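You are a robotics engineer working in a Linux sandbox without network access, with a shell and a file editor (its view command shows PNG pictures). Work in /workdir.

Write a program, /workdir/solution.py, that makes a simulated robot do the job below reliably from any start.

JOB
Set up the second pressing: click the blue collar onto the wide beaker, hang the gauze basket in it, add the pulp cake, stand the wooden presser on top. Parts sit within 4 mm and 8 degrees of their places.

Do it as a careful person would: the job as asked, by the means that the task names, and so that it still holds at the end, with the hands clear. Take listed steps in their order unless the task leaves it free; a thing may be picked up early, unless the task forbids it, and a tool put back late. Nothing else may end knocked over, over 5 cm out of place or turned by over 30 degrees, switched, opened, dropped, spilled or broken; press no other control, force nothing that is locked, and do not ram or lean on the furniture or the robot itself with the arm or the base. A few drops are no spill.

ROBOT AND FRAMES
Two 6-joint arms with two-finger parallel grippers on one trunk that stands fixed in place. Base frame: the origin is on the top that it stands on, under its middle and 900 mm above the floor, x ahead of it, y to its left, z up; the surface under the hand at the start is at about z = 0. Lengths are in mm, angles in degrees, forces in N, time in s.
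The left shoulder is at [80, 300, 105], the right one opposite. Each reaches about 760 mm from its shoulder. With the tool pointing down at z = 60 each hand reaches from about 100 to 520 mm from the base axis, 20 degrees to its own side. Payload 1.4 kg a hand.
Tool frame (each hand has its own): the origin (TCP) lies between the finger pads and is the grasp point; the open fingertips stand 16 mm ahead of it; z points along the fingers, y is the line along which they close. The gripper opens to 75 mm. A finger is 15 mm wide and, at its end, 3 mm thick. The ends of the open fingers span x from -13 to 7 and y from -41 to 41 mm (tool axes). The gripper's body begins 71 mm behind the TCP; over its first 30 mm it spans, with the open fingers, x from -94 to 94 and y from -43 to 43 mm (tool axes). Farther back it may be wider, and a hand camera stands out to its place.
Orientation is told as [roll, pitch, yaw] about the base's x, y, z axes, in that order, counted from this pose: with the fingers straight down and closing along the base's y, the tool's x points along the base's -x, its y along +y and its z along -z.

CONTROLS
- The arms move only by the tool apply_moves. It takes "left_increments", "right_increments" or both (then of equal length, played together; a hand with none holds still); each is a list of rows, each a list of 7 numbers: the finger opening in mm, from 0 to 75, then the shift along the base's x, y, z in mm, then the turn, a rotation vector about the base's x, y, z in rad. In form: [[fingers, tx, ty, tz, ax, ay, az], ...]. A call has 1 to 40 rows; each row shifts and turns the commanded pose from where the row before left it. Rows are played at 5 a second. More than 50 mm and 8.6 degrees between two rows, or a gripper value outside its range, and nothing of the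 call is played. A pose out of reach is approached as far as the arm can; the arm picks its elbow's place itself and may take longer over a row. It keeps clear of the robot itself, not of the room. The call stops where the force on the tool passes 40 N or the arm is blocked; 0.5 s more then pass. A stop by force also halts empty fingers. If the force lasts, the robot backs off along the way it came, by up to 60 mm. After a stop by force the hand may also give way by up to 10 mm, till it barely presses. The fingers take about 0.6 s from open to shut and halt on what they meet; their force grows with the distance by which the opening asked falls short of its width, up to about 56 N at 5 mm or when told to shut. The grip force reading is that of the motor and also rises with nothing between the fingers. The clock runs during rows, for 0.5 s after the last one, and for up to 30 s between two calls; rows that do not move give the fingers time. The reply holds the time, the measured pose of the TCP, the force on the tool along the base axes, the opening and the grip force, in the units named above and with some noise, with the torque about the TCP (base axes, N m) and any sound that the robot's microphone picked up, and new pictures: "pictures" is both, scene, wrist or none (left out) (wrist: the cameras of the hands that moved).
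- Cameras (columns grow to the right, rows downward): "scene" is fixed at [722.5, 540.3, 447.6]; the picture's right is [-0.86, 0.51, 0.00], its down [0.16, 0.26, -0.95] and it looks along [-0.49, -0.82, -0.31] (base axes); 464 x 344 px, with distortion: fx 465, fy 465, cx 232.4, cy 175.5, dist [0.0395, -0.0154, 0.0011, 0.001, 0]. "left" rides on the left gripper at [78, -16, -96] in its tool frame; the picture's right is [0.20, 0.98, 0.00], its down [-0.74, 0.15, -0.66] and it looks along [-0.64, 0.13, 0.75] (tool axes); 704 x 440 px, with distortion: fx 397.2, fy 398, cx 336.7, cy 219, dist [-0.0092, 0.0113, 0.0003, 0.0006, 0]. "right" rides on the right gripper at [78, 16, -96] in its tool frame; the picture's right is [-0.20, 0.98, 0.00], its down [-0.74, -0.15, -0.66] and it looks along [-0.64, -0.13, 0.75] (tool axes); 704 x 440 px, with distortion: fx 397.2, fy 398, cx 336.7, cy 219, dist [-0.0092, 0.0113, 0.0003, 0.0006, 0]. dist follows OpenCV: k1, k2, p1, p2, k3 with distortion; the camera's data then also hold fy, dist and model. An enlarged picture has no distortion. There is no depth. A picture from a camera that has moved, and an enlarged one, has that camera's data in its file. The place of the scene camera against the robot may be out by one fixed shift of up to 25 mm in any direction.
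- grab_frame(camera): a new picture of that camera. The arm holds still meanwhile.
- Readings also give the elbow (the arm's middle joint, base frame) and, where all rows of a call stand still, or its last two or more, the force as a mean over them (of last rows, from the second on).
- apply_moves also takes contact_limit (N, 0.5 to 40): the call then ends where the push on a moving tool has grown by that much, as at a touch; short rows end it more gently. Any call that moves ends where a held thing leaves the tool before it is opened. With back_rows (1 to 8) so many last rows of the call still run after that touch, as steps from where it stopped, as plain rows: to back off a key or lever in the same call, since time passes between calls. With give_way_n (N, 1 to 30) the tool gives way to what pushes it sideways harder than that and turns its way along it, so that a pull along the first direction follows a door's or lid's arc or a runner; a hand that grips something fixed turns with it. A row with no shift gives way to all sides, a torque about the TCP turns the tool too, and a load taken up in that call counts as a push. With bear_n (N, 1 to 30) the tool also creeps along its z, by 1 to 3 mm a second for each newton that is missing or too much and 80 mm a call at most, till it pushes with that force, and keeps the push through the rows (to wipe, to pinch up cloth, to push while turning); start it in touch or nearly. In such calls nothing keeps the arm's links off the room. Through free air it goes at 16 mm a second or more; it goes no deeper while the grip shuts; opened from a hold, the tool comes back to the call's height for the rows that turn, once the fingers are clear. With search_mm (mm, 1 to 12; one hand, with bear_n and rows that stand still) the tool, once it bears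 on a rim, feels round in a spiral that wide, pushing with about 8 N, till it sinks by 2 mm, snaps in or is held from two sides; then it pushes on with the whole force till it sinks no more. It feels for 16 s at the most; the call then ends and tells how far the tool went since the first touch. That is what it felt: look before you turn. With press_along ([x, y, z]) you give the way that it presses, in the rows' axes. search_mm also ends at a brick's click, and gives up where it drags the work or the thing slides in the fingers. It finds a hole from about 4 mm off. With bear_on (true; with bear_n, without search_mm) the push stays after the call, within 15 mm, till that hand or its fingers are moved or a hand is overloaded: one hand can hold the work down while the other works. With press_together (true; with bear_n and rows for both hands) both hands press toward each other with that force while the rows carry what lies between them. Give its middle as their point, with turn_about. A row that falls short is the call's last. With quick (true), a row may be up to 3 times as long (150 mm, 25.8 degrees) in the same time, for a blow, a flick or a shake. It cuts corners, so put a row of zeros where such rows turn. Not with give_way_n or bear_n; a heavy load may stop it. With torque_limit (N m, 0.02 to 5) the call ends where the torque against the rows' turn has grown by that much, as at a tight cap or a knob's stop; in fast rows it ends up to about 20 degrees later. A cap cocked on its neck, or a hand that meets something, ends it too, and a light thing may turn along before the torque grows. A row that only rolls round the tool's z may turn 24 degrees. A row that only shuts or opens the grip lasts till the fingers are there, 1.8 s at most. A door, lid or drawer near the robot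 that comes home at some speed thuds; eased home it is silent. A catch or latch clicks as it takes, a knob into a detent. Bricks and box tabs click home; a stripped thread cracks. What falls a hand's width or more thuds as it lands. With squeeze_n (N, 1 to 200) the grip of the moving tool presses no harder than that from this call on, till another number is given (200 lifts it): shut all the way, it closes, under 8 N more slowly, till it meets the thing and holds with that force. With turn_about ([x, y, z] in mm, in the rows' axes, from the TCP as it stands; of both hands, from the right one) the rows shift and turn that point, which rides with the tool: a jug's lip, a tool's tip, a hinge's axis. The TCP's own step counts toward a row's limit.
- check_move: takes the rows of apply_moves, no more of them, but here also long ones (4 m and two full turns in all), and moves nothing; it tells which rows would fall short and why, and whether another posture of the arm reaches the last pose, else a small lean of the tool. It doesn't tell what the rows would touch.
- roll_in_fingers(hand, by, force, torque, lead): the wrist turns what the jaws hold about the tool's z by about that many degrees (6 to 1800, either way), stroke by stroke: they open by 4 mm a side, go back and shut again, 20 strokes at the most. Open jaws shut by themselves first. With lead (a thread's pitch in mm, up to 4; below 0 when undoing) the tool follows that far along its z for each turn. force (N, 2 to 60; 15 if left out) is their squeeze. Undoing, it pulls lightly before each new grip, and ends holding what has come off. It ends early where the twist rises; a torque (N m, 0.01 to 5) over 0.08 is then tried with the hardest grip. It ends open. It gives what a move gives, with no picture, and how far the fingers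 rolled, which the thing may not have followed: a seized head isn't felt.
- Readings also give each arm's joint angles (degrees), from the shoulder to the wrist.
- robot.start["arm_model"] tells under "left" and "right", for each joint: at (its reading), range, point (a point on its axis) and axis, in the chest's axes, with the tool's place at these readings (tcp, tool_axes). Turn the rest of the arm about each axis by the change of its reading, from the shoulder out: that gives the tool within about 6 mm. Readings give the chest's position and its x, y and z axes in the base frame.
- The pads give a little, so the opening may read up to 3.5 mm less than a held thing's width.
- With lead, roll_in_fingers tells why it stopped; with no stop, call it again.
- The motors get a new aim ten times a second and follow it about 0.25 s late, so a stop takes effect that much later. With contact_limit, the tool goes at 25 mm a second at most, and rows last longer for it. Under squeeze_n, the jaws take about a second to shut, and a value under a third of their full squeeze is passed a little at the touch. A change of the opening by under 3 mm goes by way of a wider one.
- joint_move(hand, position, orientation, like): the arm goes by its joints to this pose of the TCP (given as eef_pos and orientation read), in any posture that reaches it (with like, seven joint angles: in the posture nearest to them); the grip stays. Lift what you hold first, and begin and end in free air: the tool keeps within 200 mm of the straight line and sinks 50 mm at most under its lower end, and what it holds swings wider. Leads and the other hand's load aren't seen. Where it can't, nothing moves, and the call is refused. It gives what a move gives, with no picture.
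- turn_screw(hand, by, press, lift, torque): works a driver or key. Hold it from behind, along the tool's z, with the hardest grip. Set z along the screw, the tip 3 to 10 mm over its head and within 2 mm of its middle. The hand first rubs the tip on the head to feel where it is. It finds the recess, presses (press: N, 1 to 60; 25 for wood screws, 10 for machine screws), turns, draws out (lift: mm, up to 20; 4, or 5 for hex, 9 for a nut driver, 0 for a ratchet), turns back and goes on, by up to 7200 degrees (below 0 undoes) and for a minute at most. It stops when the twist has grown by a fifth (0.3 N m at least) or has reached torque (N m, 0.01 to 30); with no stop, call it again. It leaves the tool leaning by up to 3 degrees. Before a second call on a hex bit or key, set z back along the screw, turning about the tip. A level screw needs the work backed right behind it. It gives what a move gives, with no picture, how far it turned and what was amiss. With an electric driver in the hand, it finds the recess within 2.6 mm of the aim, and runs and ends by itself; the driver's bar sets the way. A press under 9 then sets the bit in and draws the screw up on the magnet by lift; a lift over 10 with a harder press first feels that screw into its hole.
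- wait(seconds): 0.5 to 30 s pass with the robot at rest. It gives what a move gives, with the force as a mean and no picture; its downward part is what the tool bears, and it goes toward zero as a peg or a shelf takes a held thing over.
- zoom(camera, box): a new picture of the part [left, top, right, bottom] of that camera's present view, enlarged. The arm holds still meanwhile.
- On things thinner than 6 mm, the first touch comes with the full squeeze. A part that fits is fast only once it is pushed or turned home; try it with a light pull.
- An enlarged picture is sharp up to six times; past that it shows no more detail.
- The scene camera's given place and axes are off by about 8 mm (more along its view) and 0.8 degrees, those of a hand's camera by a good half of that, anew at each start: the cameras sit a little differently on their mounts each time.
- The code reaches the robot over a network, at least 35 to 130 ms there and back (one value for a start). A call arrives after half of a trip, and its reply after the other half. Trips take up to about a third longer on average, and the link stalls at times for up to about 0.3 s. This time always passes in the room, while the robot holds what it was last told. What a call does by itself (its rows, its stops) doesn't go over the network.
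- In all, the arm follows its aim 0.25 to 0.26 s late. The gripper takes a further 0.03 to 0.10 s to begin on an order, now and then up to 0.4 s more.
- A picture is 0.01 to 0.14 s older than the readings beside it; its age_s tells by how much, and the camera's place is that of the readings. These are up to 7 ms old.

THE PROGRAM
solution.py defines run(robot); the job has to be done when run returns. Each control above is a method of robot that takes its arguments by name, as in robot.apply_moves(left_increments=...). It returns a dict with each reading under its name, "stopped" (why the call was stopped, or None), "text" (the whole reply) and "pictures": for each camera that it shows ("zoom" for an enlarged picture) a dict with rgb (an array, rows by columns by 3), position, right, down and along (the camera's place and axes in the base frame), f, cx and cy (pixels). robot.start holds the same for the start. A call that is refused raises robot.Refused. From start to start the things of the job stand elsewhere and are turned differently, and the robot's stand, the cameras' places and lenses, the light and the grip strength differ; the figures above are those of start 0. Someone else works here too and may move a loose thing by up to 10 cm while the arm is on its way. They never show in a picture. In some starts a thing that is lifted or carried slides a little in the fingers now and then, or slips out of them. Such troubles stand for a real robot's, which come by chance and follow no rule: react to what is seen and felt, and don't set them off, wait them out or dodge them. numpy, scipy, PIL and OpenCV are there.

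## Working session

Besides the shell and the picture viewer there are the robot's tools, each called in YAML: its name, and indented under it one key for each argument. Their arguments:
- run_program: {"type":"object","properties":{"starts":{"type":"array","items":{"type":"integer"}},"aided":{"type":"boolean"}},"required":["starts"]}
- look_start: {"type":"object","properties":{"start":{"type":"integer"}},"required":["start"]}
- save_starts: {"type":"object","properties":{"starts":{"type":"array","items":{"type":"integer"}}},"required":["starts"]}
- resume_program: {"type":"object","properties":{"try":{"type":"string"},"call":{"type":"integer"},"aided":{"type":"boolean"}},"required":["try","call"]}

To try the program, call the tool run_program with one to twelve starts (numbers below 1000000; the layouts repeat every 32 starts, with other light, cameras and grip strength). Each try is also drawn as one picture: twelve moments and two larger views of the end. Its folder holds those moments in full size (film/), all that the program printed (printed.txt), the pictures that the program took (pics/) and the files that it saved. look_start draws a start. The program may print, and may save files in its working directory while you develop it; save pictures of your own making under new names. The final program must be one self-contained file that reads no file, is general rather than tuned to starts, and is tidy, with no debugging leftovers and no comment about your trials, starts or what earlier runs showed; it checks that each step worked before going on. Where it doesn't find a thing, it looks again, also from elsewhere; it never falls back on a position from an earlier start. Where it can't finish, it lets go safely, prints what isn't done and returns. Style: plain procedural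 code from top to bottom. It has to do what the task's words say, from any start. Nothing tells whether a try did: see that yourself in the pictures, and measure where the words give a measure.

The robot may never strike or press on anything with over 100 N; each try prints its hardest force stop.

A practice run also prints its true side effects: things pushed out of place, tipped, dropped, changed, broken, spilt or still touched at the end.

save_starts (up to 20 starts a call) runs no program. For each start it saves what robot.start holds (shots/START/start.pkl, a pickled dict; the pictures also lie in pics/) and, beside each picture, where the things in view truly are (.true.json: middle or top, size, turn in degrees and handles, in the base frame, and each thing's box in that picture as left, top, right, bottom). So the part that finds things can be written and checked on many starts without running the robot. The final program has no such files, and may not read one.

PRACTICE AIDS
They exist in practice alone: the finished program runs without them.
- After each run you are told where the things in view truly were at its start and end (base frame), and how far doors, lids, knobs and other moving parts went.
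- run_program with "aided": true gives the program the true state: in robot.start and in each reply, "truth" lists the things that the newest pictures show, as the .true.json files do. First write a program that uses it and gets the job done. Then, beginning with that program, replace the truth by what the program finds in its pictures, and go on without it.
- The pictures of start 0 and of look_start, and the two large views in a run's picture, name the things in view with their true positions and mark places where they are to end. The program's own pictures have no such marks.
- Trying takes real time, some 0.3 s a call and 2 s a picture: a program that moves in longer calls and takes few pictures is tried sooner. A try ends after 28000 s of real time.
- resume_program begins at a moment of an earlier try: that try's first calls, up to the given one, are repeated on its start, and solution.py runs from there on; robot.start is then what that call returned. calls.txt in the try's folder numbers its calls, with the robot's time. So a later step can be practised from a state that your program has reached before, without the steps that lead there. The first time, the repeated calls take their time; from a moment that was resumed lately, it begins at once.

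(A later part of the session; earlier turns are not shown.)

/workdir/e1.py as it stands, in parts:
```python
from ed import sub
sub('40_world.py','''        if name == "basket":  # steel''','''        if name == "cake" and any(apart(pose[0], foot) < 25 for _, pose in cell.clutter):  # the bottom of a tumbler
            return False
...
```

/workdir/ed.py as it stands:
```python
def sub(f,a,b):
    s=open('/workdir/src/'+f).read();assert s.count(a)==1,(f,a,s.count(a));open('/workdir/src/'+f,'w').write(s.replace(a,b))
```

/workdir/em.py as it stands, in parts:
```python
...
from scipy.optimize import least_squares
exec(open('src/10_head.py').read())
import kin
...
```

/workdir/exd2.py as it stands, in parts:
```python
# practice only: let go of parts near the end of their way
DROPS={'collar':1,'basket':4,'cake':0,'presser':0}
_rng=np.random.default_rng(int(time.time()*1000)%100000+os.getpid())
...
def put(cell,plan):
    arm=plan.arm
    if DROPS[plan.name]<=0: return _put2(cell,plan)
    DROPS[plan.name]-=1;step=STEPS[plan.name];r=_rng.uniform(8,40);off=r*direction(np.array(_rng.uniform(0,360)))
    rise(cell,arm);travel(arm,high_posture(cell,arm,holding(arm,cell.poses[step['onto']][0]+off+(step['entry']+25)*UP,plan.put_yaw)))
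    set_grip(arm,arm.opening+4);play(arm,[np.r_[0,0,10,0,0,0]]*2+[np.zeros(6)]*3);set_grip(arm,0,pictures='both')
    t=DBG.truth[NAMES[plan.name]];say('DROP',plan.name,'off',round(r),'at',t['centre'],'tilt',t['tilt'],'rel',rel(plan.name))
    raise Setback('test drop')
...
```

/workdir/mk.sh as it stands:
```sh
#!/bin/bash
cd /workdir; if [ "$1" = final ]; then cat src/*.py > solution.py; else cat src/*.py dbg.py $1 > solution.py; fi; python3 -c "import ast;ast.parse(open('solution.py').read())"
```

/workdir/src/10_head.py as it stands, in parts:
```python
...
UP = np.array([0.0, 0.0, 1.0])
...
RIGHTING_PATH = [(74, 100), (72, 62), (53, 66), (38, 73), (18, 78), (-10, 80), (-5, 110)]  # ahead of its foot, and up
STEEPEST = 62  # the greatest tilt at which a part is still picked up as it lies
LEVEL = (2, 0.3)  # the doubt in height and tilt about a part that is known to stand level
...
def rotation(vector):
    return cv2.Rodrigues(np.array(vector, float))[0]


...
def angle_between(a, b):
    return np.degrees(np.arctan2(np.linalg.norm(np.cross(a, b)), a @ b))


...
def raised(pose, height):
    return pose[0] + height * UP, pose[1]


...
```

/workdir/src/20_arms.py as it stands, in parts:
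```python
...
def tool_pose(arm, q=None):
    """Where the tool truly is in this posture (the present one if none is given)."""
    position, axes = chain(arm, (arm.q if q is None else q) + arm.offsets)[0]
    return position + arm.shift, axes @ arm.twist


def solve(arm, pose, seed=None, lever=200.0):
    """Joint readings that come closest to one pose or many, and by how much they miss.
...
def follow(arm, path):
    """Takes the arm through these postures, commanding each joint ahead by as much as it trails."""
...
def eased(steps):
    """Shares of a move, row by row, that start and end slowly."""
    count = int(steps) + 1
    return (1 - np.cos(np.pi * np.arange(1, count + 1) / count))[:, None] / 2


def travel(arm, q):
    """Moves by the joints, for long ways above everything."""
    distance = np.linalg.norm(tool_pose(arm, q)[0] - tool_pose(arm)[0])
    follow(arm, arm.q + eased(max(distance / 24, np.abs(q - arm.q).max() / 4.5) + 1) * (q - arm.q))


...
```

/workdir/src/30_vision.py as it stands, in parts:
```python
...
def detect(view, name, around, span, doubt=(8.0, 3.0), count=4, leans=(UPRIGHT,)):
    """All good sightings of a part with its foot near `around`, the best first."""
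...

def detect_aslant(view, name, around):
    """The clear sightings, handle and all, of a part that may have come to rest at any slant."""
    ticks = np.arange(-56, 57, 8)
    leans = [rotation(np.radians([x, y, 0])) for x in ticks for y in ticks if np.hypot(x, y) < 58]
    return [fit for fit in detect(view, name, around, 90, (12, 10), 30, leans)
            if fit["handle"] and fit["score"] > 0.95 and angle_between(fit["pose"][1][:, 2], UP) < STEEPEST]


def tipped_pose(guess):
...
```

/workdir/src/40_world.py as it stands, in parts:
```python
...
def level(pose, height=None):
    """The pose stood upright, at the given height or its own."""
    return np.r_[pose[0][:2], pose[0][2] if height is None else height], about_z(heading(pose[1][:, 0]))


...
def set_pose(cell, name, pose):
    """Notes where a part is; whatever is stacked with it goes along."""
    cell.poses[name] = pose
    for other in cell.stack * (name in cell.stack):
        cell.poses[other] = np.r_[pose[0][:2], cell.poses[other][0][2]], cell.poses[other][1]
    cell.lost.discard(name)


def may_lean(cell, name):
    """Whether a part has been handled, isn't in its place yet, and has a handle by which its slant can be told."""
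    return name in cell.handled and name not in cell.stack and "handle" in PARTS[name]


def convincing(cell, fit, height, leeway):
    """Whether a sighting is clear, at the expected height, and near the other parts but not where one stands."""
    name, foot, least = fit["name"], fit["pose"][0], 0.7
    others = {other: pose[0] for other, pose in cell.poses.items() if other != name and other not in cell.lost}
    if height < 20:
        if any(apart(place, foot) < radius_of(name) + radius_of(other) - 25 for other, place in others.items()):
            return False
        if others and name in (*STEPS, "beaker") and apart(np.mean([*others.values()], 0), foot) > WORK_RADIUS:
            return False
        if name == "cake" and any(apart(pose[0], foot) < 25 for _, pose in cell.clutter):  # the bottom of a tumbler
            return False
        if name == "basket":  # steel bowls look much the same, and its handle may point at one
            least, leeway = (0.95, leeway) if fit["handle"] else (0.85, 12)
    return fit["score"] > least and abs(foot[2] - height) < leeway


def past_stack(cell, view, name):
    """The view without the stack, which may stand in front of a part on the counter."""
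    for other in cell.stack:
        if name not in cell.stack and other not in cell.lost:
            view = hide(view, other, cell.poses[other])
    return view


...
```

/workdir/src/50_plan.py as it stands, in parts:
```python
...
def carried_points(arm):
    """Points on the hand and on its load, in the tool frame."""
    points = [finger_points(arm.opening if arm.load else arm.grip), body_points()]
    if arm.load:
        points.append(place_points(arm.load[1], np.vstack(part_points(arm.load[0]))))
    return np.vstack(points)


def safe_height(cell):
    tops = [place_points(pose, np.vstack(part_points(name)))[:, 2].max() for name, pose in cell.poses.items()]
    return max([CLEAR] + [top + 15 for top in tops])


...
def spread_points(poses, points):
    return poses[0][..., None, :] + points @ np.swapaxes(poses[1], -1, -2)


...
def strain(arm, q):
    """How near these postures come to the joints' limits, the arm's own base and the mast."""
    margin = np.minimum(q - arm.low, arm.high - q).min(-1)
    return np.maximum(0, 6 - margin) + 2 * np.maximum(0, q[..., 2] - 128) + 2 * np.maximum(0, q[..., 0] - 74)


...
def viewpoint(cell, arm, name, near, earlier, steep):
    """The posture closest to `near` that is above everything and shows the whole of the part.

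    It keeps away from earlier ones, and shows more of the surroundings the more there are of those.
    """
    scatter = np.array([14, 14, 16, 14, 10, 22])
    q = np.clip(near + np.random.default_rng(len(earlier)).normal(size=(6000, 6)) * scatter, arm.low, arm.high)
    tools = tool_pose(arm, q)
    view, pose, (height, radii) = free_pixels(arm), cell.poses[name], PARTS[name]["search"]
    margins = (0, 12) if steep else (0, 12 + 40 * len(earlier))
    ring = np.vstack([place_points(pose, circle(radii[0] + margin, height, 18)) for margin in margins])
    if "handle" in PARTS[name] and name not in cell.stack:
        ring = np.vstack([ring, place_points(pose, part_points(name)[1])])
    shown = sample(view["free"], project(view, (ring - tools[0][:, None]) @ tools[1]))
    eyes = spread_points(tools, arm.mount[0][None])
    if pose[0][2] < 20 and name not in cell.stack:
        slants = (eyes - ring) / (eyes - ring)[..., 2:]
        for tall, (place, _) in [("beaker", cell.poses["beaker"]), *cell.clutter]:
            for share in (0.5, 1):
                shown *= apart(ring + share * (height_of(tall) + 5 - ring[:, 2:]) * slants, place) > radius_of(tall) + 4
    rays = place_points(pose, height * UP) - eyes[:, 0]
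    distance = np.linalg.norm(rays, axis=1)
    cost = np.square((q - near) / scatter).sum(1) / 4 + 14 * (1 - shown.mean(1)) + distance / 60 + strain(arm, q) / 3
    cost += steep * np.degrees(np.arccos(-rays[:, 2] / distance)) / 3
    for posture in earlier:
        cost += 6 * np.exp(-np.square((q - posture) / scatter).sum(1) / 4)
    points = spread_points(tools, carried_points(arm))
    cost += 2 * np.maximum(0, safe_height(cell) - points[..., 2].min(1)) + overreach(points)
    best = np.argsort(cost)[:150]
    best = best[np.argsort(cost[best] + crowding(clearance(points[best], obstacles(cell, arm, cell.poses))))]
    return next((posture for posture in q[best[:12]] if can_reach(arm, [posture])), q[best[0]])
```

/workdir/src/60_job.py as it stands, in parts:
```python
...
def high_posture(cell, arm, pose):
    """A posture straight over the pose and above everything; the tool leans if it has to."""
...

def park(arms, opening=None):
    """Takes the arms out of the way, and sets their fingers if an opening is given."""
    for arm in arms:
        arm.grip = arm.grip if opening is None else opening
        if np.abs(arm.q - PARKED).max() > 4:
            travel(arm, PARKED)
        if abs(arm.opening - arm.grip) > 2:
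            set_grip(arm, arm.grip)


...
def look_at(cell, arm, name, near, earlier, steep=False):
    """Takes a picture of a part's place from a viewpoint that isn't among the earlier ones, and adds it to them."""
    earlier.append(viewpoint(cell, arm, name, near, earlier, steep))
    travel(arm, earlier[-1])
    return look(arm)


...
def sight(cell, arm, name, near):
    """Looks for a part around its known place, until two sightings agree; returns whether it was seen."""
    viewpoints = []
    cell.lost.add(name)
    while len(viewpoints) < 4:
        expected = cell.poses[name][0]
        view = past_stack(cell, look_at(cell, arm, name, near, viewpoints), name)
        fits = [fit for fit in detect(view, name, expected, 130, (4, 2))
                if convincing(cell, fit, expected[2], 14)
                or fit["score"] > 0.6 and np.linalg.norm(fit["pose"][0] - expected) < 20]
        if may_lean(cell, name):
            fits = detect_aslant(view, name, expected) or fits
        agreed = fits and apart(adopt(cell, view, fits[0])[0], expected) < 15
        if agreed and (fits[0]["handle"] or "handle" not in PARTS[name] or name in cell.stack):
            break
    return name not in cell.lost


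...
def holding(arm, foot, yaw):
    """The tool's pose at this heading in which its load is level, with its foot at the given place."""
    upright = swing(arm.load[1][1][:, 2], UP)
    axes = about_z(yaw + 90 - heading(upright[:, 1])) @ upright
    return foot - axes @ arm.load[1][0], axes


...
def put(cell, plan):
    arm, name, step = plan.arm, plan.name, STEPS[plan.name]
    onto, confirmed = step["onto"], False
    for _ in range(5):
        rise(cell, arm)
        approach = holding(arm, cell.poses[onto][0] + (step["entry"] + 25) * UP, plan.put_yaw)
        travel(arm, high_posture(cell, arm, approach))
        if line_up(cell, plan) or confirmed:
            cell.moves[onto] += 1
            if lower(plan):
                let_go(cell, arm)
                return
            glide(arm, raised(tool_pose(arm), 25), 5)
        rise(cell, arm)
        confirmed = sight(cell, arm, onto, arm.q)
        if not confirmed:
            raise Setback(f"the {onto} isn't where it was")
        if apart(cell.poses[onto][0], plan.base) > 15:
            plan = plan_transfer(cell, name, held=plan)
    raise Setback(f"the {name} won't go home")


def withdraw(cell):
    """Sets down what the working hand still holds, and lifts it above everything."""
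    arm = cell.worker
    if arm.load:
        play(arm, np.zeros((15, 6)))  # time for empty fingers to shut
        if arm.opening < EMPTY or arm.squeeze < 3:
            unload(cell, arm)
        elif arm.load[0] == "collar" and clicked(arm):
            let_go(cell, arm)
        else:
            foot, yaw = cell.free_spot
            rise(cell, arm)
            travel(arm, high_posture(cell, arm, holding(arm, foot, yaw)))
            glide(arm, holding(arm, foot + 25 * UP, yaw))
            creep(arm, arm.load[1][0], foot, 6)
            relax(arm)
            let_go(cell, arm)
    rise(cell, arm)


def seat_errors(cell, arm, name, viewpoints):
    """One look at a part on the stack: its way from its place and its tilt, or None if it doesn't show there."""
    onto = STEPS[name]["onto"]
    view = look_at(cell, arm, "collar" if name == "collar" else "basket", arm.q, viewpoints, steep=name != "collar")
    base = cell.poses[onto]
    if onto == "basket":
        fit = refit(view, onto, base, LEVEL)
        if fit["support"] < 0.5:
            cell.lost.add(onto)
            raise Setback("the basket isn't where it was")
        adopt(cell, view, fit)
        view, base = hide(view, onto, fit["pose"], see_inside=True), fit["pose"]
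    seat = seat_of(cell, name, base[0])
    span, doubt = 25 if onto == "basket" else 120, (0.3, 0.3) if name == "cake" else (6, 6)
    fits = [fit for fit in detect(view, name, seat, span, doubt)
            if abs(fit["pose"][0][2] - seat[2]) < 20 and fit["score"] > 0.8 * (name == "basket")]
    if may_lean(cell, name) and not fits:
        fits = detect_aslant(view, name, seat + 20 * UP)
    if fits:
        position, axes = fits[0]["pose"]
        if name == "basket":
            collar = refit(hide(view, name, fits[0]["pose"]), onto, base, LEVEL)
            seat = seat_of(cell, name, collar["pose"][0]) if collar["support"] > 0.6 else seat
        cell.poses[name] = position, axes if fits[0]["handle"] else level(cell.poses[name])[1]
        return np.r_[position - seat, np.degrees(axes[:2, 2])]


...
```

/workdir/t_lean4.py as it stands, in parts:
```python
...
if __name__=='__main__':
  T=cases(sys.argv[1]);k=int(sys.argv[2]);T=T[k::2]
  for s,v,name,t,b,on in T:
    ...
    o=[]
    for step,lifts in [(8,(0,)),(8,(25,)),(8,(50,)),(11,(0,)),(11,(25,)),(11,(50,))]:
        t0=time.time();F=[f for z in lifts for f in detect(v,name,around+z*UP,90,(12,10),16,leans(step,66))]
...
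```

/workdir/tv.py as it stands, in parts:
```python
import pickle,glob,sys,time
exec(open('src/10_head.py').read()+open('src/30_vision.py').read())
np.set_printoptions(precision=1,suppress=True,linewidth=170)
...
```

```bash
cd /workdir && kill -- -$(cat /tmp/bash_jobs.1000/0684c6682512/pid); sed -i 's/\[(8,(0,)),(8,(25,)),(8,(50,)),(11,(0,))/[(11,(0,))/; s/T=T\[k::2\]/T=[x for x in T if x[2]=="collar" or x[3]["tilt"] in(22,18)][:14]/' t_lean4.py; export OMP_NUM_THREADS=1; (timeout 560 python3 t_lean4.py 049_start235 0 > l0.txt 2>&1 & (timeout 280 python3 t_lean4.py 049_start237 0; timeout 280 python3 t_lean4.py 049_start239 0) > l1.txt 2>&1; wait); cat l0.txt l1.txt
```

```text
235 13 col t50 |        -         |        -         |        -         7s
235 14 col t50 |        -         |        -         |        -         8s
235 15 col t50 |        -         |        -         |        -         8s
235 16 col t50 |        -         |        -         |        -         8s
235 18 col t50 |        -         |        -         |        -         8s
235 20 col t50 |        -         |        -         |        -         7s
235 22 col t50 | 0.79 h1 t64 z 46 | 0.78 h1 t64 z 47 | 0.92 h1 t52 z 48 6s
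235 24 col t50 |        -         |        -         | 0.80 h1 t51 z 46 8s
235 30 col t50 | 0.70 h1 t69 z 43 | 0.85 h1 t50 z 44 | 0.86 h1 t50 z 45 7s
235 33 col t50 |        -         |        -         |        -         7s
235 40 col t50 |        -         |        -         |        -         7s
237 13 col t60 |        -         |        -         |        -         8s
237 14 col t60 |        -         |        -         |        -         8s
237 15 col t60 |        -         |        -         |        -         8s
237 16 col t60 |        -         |        -         | 1.00 h1 t59 z 55 7s
237 17 col t60 |        -         |        -         |        -         8s
237 18 col t60 |        -         | 1.12 h1 t59 z 55 | 1.13 h1 t59 z 55 8s
239 18 col t62 |        -         |        -         | 1.02 h1 t62 z 57 8s
239 19 col t62 | 0.99 h1 t62 z 57 | 1.07 h1 t63 z 58 | 1.07 h1 t63 z 58 8s
239 20 col t62 | 1.05 h1 t62 z 58 | 1.05 h1 t62 z 58 | 1.05 h1 t62 z 58 9s
239 21 col t62 |        -         | 0.84 h0 t61 z 56 | 0.85 h0 t61 z 56 6s
239 36 bas t22 |        -         | 0.62 h0 t43 z 81 |        -         10s
239 37 bas t18 |        -         |        -         |        -         7s
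239 38 bas t18 | 0.58 h0 t30 z 22 | 0.57 h0 t54 z 86 |        -         11s
239 39 bas t18 | 0.51 h0 t55 z 63 | 0.76 h1 t 1 z 78 |        -         10s
239 40 bas t18 | 1.12 h1 t18 z 67 | 1.12 h1 t18 z 67 | 0.84 h1 t65 z 96 11s
239 41 bas t18 | 1.00 h1 t18 z 68 | 0.98 h1 t18 z 68 | 0.67 h0 t34 z112 8s
239 44 bas t18 | 1.19 h1 t18 z 68 | 1.19 h1 t18 z 67 | 0.88 h1 t54 z 87 10s
```

```bash
cd /workdir && python3 - <<'E'
from ed import sub
sub('10_head.py', 'STEEPEST = 62', 'STEEPEST = 66')
sub('30_vision.py', '''def detect_aslant(view, name, around):
    """The clear sightings, handle and all, of a part that may have come to rest at any slant."""
    ticks = np.arange(-56, 57, 8)
    leans = [rotation(np.radians([x, y, 0])) for x in ticks for y in ticks if np.hypot(x, y) < 58]
    return [fit for fit in detect(view, name, around, 90, (12, 10), 30, leans)
            if fit["handle"] and fit["score"] > 0.95 and angle_between(fit["pose"][1][:, 2], UP) < STEEPEST]
''', '''def detect_aslant(view, name, around):
    """Sightings, handle and all, of a part that leans on something or lies on top of it; the best first."""
    ticks = np.arange(-STEEPEST, STEEPEST + 1, 11)
    leans = [rotation(np.radians([x, y, 0])) for x in ticks for y in ticks if np.hypot(x, y) <= STEEPEST]
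    fits = [fit for lift in (0, 25, 50) for fit in detect(view, name, around + lift * UP, 90, (12, 10), 16, leans)
            if fit["handle"] and angle_between(fit["pose"][1][:, 2], UP) < STEEPEST]
    return sorted(fits, key=lambda fit: -fit["score"])
''')
sub('40_world.py', '''def convincing(cell''', '''def level_or_aslant(cell, view, name, around, fits):
    """These sightings of a level part; but if it may lean and they aren't clear, those at a slant that are."""
    def clear(fits):
        return [fit for fit in fits if fit["score"] > 0.92]

    return may_lean(cell, name) and not clear(fits) and clear(detect_aslant(view, name, around)) or fits


def convincing(cell''')
sub('60_job.py', '''        view = past_stack(cell, look_at(cell, arm, name, near, viewpoints), name)
        fits = [fit for fit in detect(view, name, expected, 130, (4, 2))
''', '''        view = look_at(cell, arm, name, near, viewpoints, steep=may_lean(cell, name) and len(viewpoints) > 1)
        fits = [fit for fit in detect(past_stack(cell, view, name), name, expected, 130, (4, 2))
''')
sub('60_job.py', '''        if may_lean(cell, name):
            fits = detect_aslant(view, name, expected) or fits
''', '''        fits = level_or_aslant(cell, view, name, expected * [1, 1, 0], fits)
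''')
sub('60_job.py', '''    if may_lean(cell, name) and not fits:
        fits = detect_aslant(view, name, seat + 20 * UP)
''', '''    fits = level_or_aslant(cell, view, name, seat, fits)
''')
sub('60_job.py', '''        cell.poses[name] = position, axes if fits[0]["handle"] else level(cell.poses[name])[1]
''', '''        set_pose(cell, name, (position, axes if fits[0]["handle"] else level(cell.poses[name])[1]))
''')
sub('50_plan.py', '''    margins = (0, 12) if steep else (0, 12 + 40 * len(earlier))
''', '''    margins = (0, 12) if steep and name not in cell.lost else (0, 12 + 40 * len(earlier))
''')
sub('50_plan.py', '''    cost = np.square((q - near) / scatter).sum(1) / 4 + 14 * (1 - shown.mean(1)) + distance / 60 + strain(arm, q) / 3
    cost += steep * np.degrees(np.arccos(-rays[:, 2] / distance)) / 3
''', '''    missing = 1 - shown.mean(1)
    cost = np.square((q - near) / scatter).sum(1) / 4 + 14 * missing + 60 * missing ** 2 + distance / 60
    cost += strain(arm, q) / 3 + steep * np.degrees(np.arccos(-rays[:, 2] / distance)) / 3
''')
sub('20_arms.py', '''def travel(arm, q):
    """Moves by the joints, for long ways above everything."""
    distance = np.linalg.norm(tool_pose(arm, q)[0] - tool_pose(arm)[0])
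    follow(arm, arm.q + eased(max(distance / 24, np.abs(q - arm.q).max() / 4.5) + 1) * (q - arm.q))
''', '''def way_to(arm, q):
    distance = np.linalg.norm(tool_pose(arm, q)[0] - tool_pose(arm)[0])
    return arm.q + eased(max(distance / 24, np.abs(q - arm.q).max() / 4.5) + 1) * (q - arm.q)


def travel(arm, q):
    """Moves by the joints, for long ways above everything."""
    follow(arm, way_to(arm, q))
''')
sub('60_job.py', '''def park(arms, opening=None):''', '''def carry(cell, arm, pose):
    """Travels to high over the pose, on a way that bends upward wherever the load would swing low."""
    way = way_to(arm, high_posture(cell, arm, pose))
    poses = tool_pose(arm, way)
    lifts = np.maximum(0, safe_height(cell) - 8 - spread_points(poses, carried_points(arm))[..., 2].min(1))
    follow(arm, solve(arm, raised(poses, lifts[:, None]), way, 40)[0])


def park(arms, opening=None):''')
sub('60_job.py', '''        approach = holding(arm, cell.poses[onto][0] + (step["entry"] + 25) * UP, plan.put_yaw)
        travel(arm, high_posture(cell, arm, approach))
''', '''        carry(cell, arm, holding(arm, cell.poses[onto][0] + (step["entry"] + 25) * UP, plan.put_yaw))
''')
sub('60_job.py', '''            travel(arm, high_posture(cell, arm, holding(arm, foot, yaw)))
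''', '''            carry(cell, arm, holding(arm, foot, yaw))
''')
E
awk 'length>120' src/*.py; sed -i "s/rise(cell,arm);travel(arm,high_posture(cell,arm,holding(arm,cell.poses\[step\['onto'\]\]\[0\]+off+(step\['entry'\]+25)\*UP,plan.put_yaw)))/rise(cell,arm);carry(cell,arm,holding(arm,cell.poses[step['onto']][0]+off+(step['entry']+25)*UP,plan.put_yaw))/; s/r=_rng.uniform(8,40)/r=_rng.uniform(10,55 if plan.name=='basket' else 32)/; s/'basket':4/'basket':3/" exd2.py; grep -n "carry\|uniform" exd2.py; ./mk.sh exd2.py
```

```text
9:    DROPS[plan.name]-=1;step=STEPS[plan.name];r=_rng.uniform(10,55 if plan.name=='basket' else 32);off=r*direction(np.array(_rng.uniform(0,360)))
10:    rise(cell,arm);carry(cell,arm,holding(arm,cell.poses[step['onto']][0]+off+(step['entry']+25)*UP,plan.put_yaw))
```

```bash
cd /workdir && python3 - <<'E'
from ed import sub
sub('40_world.py', '''    return may_lean(cell, name) and not clear(fits) and clear(detect_aslant(view, name, around)) or fits
''', '''    if may_lean(cell, name) and not clear(fits):
        return clear(detect_aslant(view, name, around)) or fits
    return fits
''')
E
./mk.sh exd2.py
```

```text
(no output)
```

run_program:
  starts: [240,241,242,243,235,239]
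  aided: true

```text
start 240: the program ran to its end; ended at 417 s after 121 calls; force stops 0; side effects: none; picture: runs/050_start240/film.png
truly, at the start (base frame, mm): wide steel beaker middle [228.0, 65.0, 40.0], turned -90.0 degrees; gauze basket middle [177.0, -118.0, 30.0], turned 109.0 degrees; pulp cake middle [355.0, -18.0, 15.0], turned -84.0 degrees; wooden presser middle [345.0, 95.0, 39.0], turned -90.0 degrees; blue collar middle [231.0, 270.0, 8.0], turned -155.0 degrees; strainer middle [449.0, 256.0, 76.0], turned -138.0 degrees; coconut pulp middle [513.0, 310.0, 67.0]; steel pot middle [513.0, 311.0, 50.0], turned -90.0 degrees; steel tumbler middle [344.0, -137.0, 53.0], turned -90.0 degrees; kitchen scale tare button middle [545.0, -314.0, 19.0], slid to -0.0 (shut 0.0, open 2.0); mixer cord middle [497.0, -173.0, 18.0]; square bowl middle [341.0, 467.0, 32.0], turned -78.0 degrees; garlic bowl middle [220.0, -280.0, 12.0], turned -90.0 degrees; chilli paste bowl middle [235.0, 447.0, 18.0], turned -90.0 degrees; kitchen scale middle [600.0, -400.0, 9.0], turned 180.0 degrees; square plate middle [296.0, 506.0, 8.0], turned -85.0 degrees
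truly, at the end (base frame, mm): wide steel beaker middle [228.0, 65.0, 40.0], turned -90.0 degrees; gauze basket middle [176.0, -122.0, 30.0], turned 108.0 degrees; pulp cake middle [355.0, -18.0, 15.0], turned -84.0 degrees; wooden presser middle [345.0, 95.0, 39.0], turned -90.0 degrees; blue collar middle [141.0, -59.0, 32.0], turned 155.0 degrees; mixer plug middle [260.0, -523.0, 210.0], turned -180.0 degrees; socket switch middle [182.0, -530.0, 209.0], turned to 8.0 degrees (shut -8.0, open 8.0); garlic bowl middle [220.0, -280.0, 12.0], turned -90.0 degrees; strainer middle [449.0, 256.0, 76.0], turned -138.0 degrees; chilli paste bowl middle [235.0, 447.0, 18.0], turned -90.0 degrees; steel tumbler middle [344.0, -137.0, 53.0], turned -90.0 degrees; square bowl middle [341.0, 467.0, 32.0], turned -78.0 degrees; coconut pulp middle [513.0, 310.0, 67.0]; square plate middle [296.0, 506.0, 8.0], turned -85.0 degrees; steel pot middle [513.0, 311.0, 50.0], turned -90.0 degrees; mixer cord middle [497.0, -173.0, 18.0]
truly, parts that move: kitchen scale tare button slides from 0 (shut) to 2 (open) mm: -0 at the start, -0 to -0 on the way, -0 at the end; mixer speed dial turns from 0 (shut) to 105 (open) degrees: -0 at the start, -0 to -0 on the way, -0 at the end; socket switch turns from -8 (shut) to 8 (open) degrees: 8 at the start, 8 to 8 on the way, 8 at the end; mixer reset button slides from 0 (shut) to 3 (open) mm: -0 at the start, -0 to -0 on the way, -0 at the end

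start 241: the program ran to its end; ended at 749 s after 271 calls; force stops 0; side effects: none; picture: runs/050_start241/film.png
truly, at the start (base frame, mm): wide steel beaker middle [228.0, 65.0, 40.0], turned -90.0 degrees; gauze basket middle [197.0, -121.0, 30.0], turned -89.0 degrees; pulp cake middle [375.0, -23.0, 15.0], turned -90.0 degrees; wooden presser middle [345.0, 95.0, 39.0], turned -90.0 degrees; blue collar middle [266.0, 249.0, 8.0], turned 32.0 degrees; strainer middle [446.0, 257.0, 76.0], turned -139.0 degrees; coconut pulp middle [511.0, 311.0, 67.0]; steel pot middle [513.0, 311.0, 50.0], turned -90.0 degrees; steel tumbler middle [344.0, -137.0, 53.0], turned -90.0 degrees; kitchen scale tare button middle [545.0, -314.0, 19.0], slid to -0.0 (shut 0.0, open 2.0); mixer cord middle [497.0, -173.0, 18.0]; square bowl middle [341.0, 467.0, 32.0], turned -78.0 degrees; garlic bowl middle [220.0, -280.0, 12.0], turned -90.0 degrees; peeled garlic clove middle [210.0, -278.0, 8.0]; chilli paste bowl middle [235.0, 447.0, 18.0], turned -90.0 degrees; kitchen scale middle [600.0, -400.0, 9.0], turned 180.0 degrees
truly, at the end (base frame, mm): wide steel beaker middle [228.0, 65.0, 40.0], turned -90.0 degrees; gauze basket middle [220.0, 29.0, 75.0], turned -101.0 degrees; pulp cake middle [375.0, -23.0, 15.0], turned -90.0 degrees; wooden presser middle [345.0, 95.0, 39.0], turned -90.0 degrees; blue collar middle [224.0, 98.0, 78.0], turned 97.0 degrees; mixer plug middle [260.0, -523.0, 210.0], turned -180.0 degrees; socket switch middle [182.0, -530.0, 209.0], turned to 8.0 degrees (shut -8.0, open 8.0); garlic bowl middle [220.0, -280.0, 12.0], turned -90.0 degrees; peeled garlic clove middle [210.0, -278.0, 8.0]; steel tumbler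 middle [344.0, -137.0, 53.0], turned -90.0 degrees; strainer middle [446.0, 257.0, 76.0], turned -139.0 degrees; chilli paste bowl middle [235.0, 447.0, 18.0], turned -90.0 degrees; square bowl middle [341.0, 467.0, 32.0], turned -78.0 degrees; coconut pulp middle [511.0, 311.0, 67.0]; square plate middle [296.0, 506.0, 8.0], turned -85.0 degrees; steel pot middle [513.0, 311.0, 50.0], turned -90.0 degrees
truly, parts that move: kitchen scale tare button slides from 0 (shut) to 2 (open) mm: -0 at the start, -0 to -0 on the way, -0 at the end; mixer speed dial turns from 0 (shut) to 105 (open) degrees: -0 at the start, -0 to -0 on the way, -0 at the end; mixer reset button slides from 0 (shut) to 3 (open) mm: -0 at the start, -0 to -0 on the way, -0 at the end; socket switch turns from -8 (shut) to 8 (open) degrees: 8 at the start, 8 to 8 on the way, 8 at the end; mixer coupler turns from 0 (shut) to 360 (open) degrees: -0 at the start, -0 to -0 on the way, -0 at the end

start 242: the program ran to its end; ended at 690 s after 242 calls; force stops 0; side effects: none; picture: runs/050_start242/film.png
truly, at the start (base frame, mm): wide steel beaker middle [228.0, -285.0, 40.0], turned -90.0 degrees; gauze basket middle [158.0, -456.0, 30.0], turned -113.0 degrees; pulp cake middle [369.0, -373.0, 15.0], turned -86.0 degrees; wooden presser middle [345.0, -255.0, 39.0], turned -90.0 degrees; blue collar middle [165.0, -134.0, 8.0], turned -8.0 degrees; mixer speed dial middle [524.0, -356.0, 89.0], turned to -0.0 degrees (shut 0.0, open 105.0); steel saucer middle [369.0, -373.0, 4.0], turned -86.0 degrees; teaspoon middle [500.0, 265.0, 7.0], turned -6.0 degrees; mixer reset button middle [590.0, -296.0, 86.0], slid to -0.0 (shut 0.0, open 3.0); square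 bowl middle [341.0, 117.0, 32.0], turned -78.0 degrees; square plate middle [296.0, 156.0, 8.0], turned -85.0 degrees; steel tumbler middle [344.0, -487.0, 53.0], turned -90.0 degrees; strainer middle [447.0, -94.0, 76.0], turned -139.0 degrees; mixer grinder middle [628.0, -402.0, 100.0], turned -132.0 degrees; mixer coupler middle [628.0, -402.0, 184.0], turned to -0.0 degrees (shut 0.0, open 360.0); mixer cord middle [497.0, -523.0, 18.0]
truly, at the end (base frame, mm): wide steel beaker middle [235.0, -274.0, 40.0], turned -89.0 degrees; gauze basket middle [213.0, -303.0, 75.0], turned -125.0 degrees; pulp cake middle [369.0, -373.0, 15.0], turned -86.0 degrees; wooden presser middle [345.0, -255.0, 39.0], turned -90.0 degrees; blue collar middle [244.0, -305.0, 78.0], turned -73.0 degrees; steel saucer middle [369.0, -373.0, 4.0], turned -86.0 degrees; steel tumbler middle [344.0, -487.0, 53.0], turned -90.0 degrees; square plate middle [296.0, 156.0, 8.0], turned -85.0 degrees; square bowl middle [341.0, 117.0, 32.0], turned -78.0 degrees; chilli paste bowl middle [235.0, 97.0, 18.0], turned -90.0 degrees; mixer speed dial middle [524.0, -356.0, 89.0], turned to -0.0 degrees (shut 0.0, open 105.0); strainer middle [447.0, -94.0, 76.0], turned -139.0 degrees; teaspoon middle [500.0, 265.0, 7.0], turned -6.0 degrees; mixer reset button middle [590.0, -296.0, 86.0], slid to -0.0 (shut 0.0, open 3.0); mixer coupler middle [628.0, -402.0, 184.0], turned to -0.0 degrees (shut 0.0, open 360.0); mixer cord middle [497.0, -523.0, 18.0]
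truly, parts that move: mixer speed dial turns from 0 (shut) to 105 (open) degrees: -0 at the start, -0 to -0 on the way, -0 at the end; mixer reset button slides from 0 (shut) to 3 (open) mm: -0 at the start, -0 to -0 on the way, -0 at the end; mixer coupler turns from 0 (shut) to 360 (open) degrees: -0 at the start, -0 to -0 on the way, -0 at the end; kitchen scale tare button slides from 0 (shut) to 2 (open) mm: -0 at the start, -0 to -0 on the way, -0 at the end

start 243: the program ran to its end; ended at 470 s after 136 calls; force stops 0; side effects: none; picture: runs/050_start243/film.png
truly, at the start (base frame, mm): wide steel beaker middle [228.0, -285.0, 40.0], turned -90.0 degrees; gauze basket middle [182.0, -476.0, 30.0], turned 74.0 degrees; pulp cake middle [384.0, -360.0, 15.0], turned -94.0 degrees; wooden presser middle [345.0, -255.0, 39.0], turned -90.0 degrees; blue collar middle [174.0, -73.0, 8.0], turned 18.0 degrees; steel saucer middle [384.0, -360.0, 4.0], turned -94.0 degrees; mixer speed dial middle [524.0, -356.0, 89.0], turned to -0.0 degrees (shut 0.0, open 105.0); teaspoon middle [500.0, 265.0, 7.0], turned -6.0 degrees; mixer reset button middle [590.0, -296.0, 86.0], slid to -0.0 (shut 0.0, open 3.0); square bowl middle [341.0, 117.0, 32.0], turned -78.0 degrees; square plate middle [296.0, 156.0, 8.0], turned -85.0 degrees; steel tumbler middle [344.0, -487.0, 53.0], turned -90.0 degrees; strainer middle [447.0, -94.0, 76.0], turned -139.0 degrees; mixer grinder middle [628.0, -402.0, 100.0], turned -132.0 degrees; mixer cord middle [497.0, -523.0, 18.0]; chilli paste bowl middle [235.0, 97.0, 18.0], turned -90.0 degrees
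truly, at the end (base frame, mm): wide steel beaker middle [228.0, -285.0, 40.0], turned -90.0 degrees; gauze basket middle [182.0, -476.0, 30.0], turned 74.0 degrees; pulp cake middle [384.0, -360.0, 15.0], turned -94.0 degrees; wooden presser middle [346.0, -255.0, 39.0], turned -90.0 degrees; blue collar middle [285.0, -317.0, 47.0], turned -81.0 degrees; square plate middle [296.0, 156.0, 8.0], turned -85.0 degrees; steel tumbler middle [344.0, -487.0, 53.0], turned -90.0 degrees; steel saucer middle [384.0, -360.0, 4.0], turned -94.0 degrees; square bowl middle [341.0, 117.0, 32.0], turned -78.0 degrees; chilli paste bowl middle [235.0, 97.0, 18.0], turned -90.0 degrees; mixer speed dial middle [524.0, -356.0, 89.0], turned to -0.0 degrees (shut 0.0, open 105.0); strainer middle [447.0, -94.0, 76.0], turned -139.0 degrees; teaspoon middle [500.0, 265.0, 7.0], turned -6.0 degrees; mixer reset button middle [590.0, -296.0, 86.0], slid to -0.0 (shut 0.0, open 3.0); mixer coupler middle [628.0, -402.0, 184.0], turned to -0.0 degrees (shut 0.0, open 360.0); mixer cord middle [497.0, -523.0, 18.0]
truly, parts that move: mixer speed dial turns from 0 (shut) to 105 (open) degrees: -0 at the start, -0 to -0 on the way, -0 at the end; mixer reset button slides from 0 (shut) to 3 (open) mm: -0 at the start, -0 to -0 on the way, -0 at the end; mixer coupler turns from 0 (shut) to 360 (open) degrees: -0 at the start, -0 to -0 on the way, -0 at the end

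start 235: the program ran to its end; ended at 682 s after 240 calls; force stops 0; side effects: none; picture: runs/050_start235/film.png
truly, at the start (base frame, mm): wide steel beaker middle [228.0, 115.0, 40.0], turned -90.0 degrees; gauze basket middle [163.0, -118.0, 30.0], turned -178.0 degrees; pulp cake middle [388.0, 56.0, 15.0], turned -94.0 degrees; wooden presser middle [165.0, -6.0, 39.0], turned 153.0 degrees; blue collar middle [250.0, 301.0, 8.0], turned 5.0 degrees; strainer middle [445.0, 308.0, 76.0], turned -141.0 degrees; coconut pulp middle [510.0, 360.0, 67.0]; steel pot middle [513.0, 361.0, 50.0], turned -90.0 degrees; kitchen scale tare button middle [545.0, -264.0, 19.0], slid to -0.0 (shut 0.0, open 2.0); peeled garlic clove middle [230.0, -231.0, 8.0]; garlic bowl middle [220.0, -230.0, 12.0], turned -90.0 degrees; mixer cord middle [497.0, -123.0, 18.0]; steel tumbler middle [344.0, -87.0, 53.0], turned -90.0 degrees; peeled garlic clove middle [210.0, -228.0, 8.0]; kitchen scale middle [600.0, -350.0, 9.0], turned 180.0 degrees; square bowl middle [341.0, 517.0, 32.0], turned -78.0 degrees
truly, at the end (base frame, mm): wide steel beaker middle [228.0, 115.0, 40.0], turned -90.0 degrees; gauze basket middle [193.0, 118.0, 75.0], turned 177.0 degrees; pulp cake middle [388.0, 56.0, 15.0], turned -94.0 degrees; wooden presser middle [165.0, -6.0, 39.0], turned 153.0 degrees; blue collar middle [234.0, 147.0, 78.0], turned 79.0 degrees; mixer plug middle [260.0, -473.0, 210.0], turned -180.0 degrees; socket switch middle [182.0, -480.0, 209.0], turned to 8.0 degrees (shut -8.0, open 8.0); peeled garlic clove middle [230.0, -231.0, 8.0]; garlic bowl middle [220.0, -230.0, 12.0], turned -90.0 degrees; peeled garlic clove middle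 [210.0, -228.0, 8.0]; strainer middle [443.0, 311.0, 76.0], turned -142.0 degrees; steel tumbler middle [344.0, -87.0, 53.0], turned -90.0 degrees; coconut pulp middle [511.0, 361.0, 67.0]; steel pot middle [513.0, 361.0, 50.0], turned -90.0 degrees; square plate middle [296.0, 556.0, 8.0], turned -85.0 degrees; steel saucer middle [388.0, 56.0, 4.0], turned -94.0 degrees
truly, parts that move: kitchen scale tare button slides from 0 (shut) to 2 (open) mm: -0 at the start, -0 to -0 on the way, -0 at the end; socket switch turns from -8 (shut) to 8 (open) degrees: 8 at the start, 8 to 8 on the way, 8 at the end; top right counter unit drawer slides from 0 (shut) to 475 (open) mm: 0 at the start, 0 to 0 on the way, 0 at the end; mixer speed dial turns from 0 (shut) to 105 (open) degrees: -0 at the start, -0 to -0 on the way, -0 at the end; mixer reset button slides from 0 (shut) to 3 (open) mm: -0 at the start, -0 to -0 on the way, -0 at the end; second right counter unit drawer slides from 0 (shut) to 475 (open) mm: 0 at the start, 0 to 0 on the way, 0 at the end; mixer coupler turns from 0 (shut) to 360 (open) degrees: -0 at the start, -0 to -0 on the way, -0 at the end

start 239: the program ran to its end; ended at 623 s after 248 calls; force stops 0; side effects: none; picture: runs/050_start239/film.png
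truly, at the start (base frame, mm): wide steel beaker middle [228.0, 15.0, 40.0], turned -90.0 degrees; gauze basket middle [118.0, -148.0, 30.0], turned -39.0 degrees; pulp cake middle [372.0, -74.0, 15.0], turned -94.0 degrees; wooden presser middle [345.0, 45.0, 39.0], turned -90.0 degrees; blue collar middle [302.0, 183.0, 8.0], turned 180.0 degrees; strainer middle [447.0, 206.0, 76.0], turned -139.0 degrees; coconut pulp middle [513.0, 259.0, 67.0]; steel tumbler middle [344.0, -187.0, 53.0], turned -90.0 degrees; steel pot middle [513.0, 261.0, 50.0], turned -90.0 degrees; mixer cord middle [497.0, -223.0, 18.0]; square bowl middle [341.0, 417.0, 32.0], turned -78.0 degrees; kitchen scale tare button middle [545.0, -364.0, 19.0], slid to -0.0 (shut 0.0, open 2.0); garlic bowl middle [220.0, -330.0, 12.0], turned -90.0 degrees; chilli paste bowl middle [235.0, 397.0, 18.0], turned -90.0 degrees; square plate middle [296.0, 456.0, 8.0], turned -85.0 degrees; steel saucer middle [372.0, -74.0, 4.0], turned -94.0 degrees
truly, at the end (base frame, mm): wide steel beaker middle [228.0, 15.0, 40.0], turned -90.0 degrees; gauze basket middle [218.0, -20.0, 75.0], turned -103.0 degrees; pulp cake middle [372.0, -74.0, 15.0], turned -94.0 degrees; wooden presser middle [345.0, 45.0, 39.0], turned -90.0 degrees; blue collar middle [214.0, 45.0, 78.0], turned 115.0 degrees; garlic bowl middle [220.0, -330.0, 12.0], turned -90.0 degrees; steel tumbler middle [344.0, -187.0, 53.0], turned -90.0 degrees; chilli paste bowl middle [235.0, 397.0, 18.0], turned -90.0 degrees; mixer plug middle [260.0, -573.0, 210.0], turned -180.0 degrees; square bowl middle [341.0, 417.0, 32.0], turned -78.0 degrees; strainer middle [447.0, 206.0, 76.0], turned -139.0 degrees; square plate middle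 [296.0, 456.0, 8.0], turned -85.0 degrees; coconut pulp middle [513.0, 259.0, 67.0]; steel pot middle [513.0, 261.0, 50.0], turned -90.0 degrees; mixer cord middle [497.0, -223.0, 18.0]; steel saucer middle [372.0, -74.0, 4.0], turned -94.0 degrees
truly, parts that move: kitchen scale tare button slides from 0 (shut) to 2 (open) mm: -0 at the start, -0 to -0 on the way, -0 at the end; mixer reset button slides from 0 (shut) to 3 (open) mm: -0 at the start, -0 to -0 on the way, -0 at the end; socket switch turns from -8 (shut) to 8 (open) degrees: 8 at the start, 8 to 8 on the way, 8 at the end; mixer speed dial turns from 0 (shut) to 105 (open) degrees: -0 at the start, -0 to -0 on the way, -0 at the end; mixer coupler turns from 0 (shut) to 360 (open) degrees: -0 at the start, -0 to -0 on the way, -0 at the end
```

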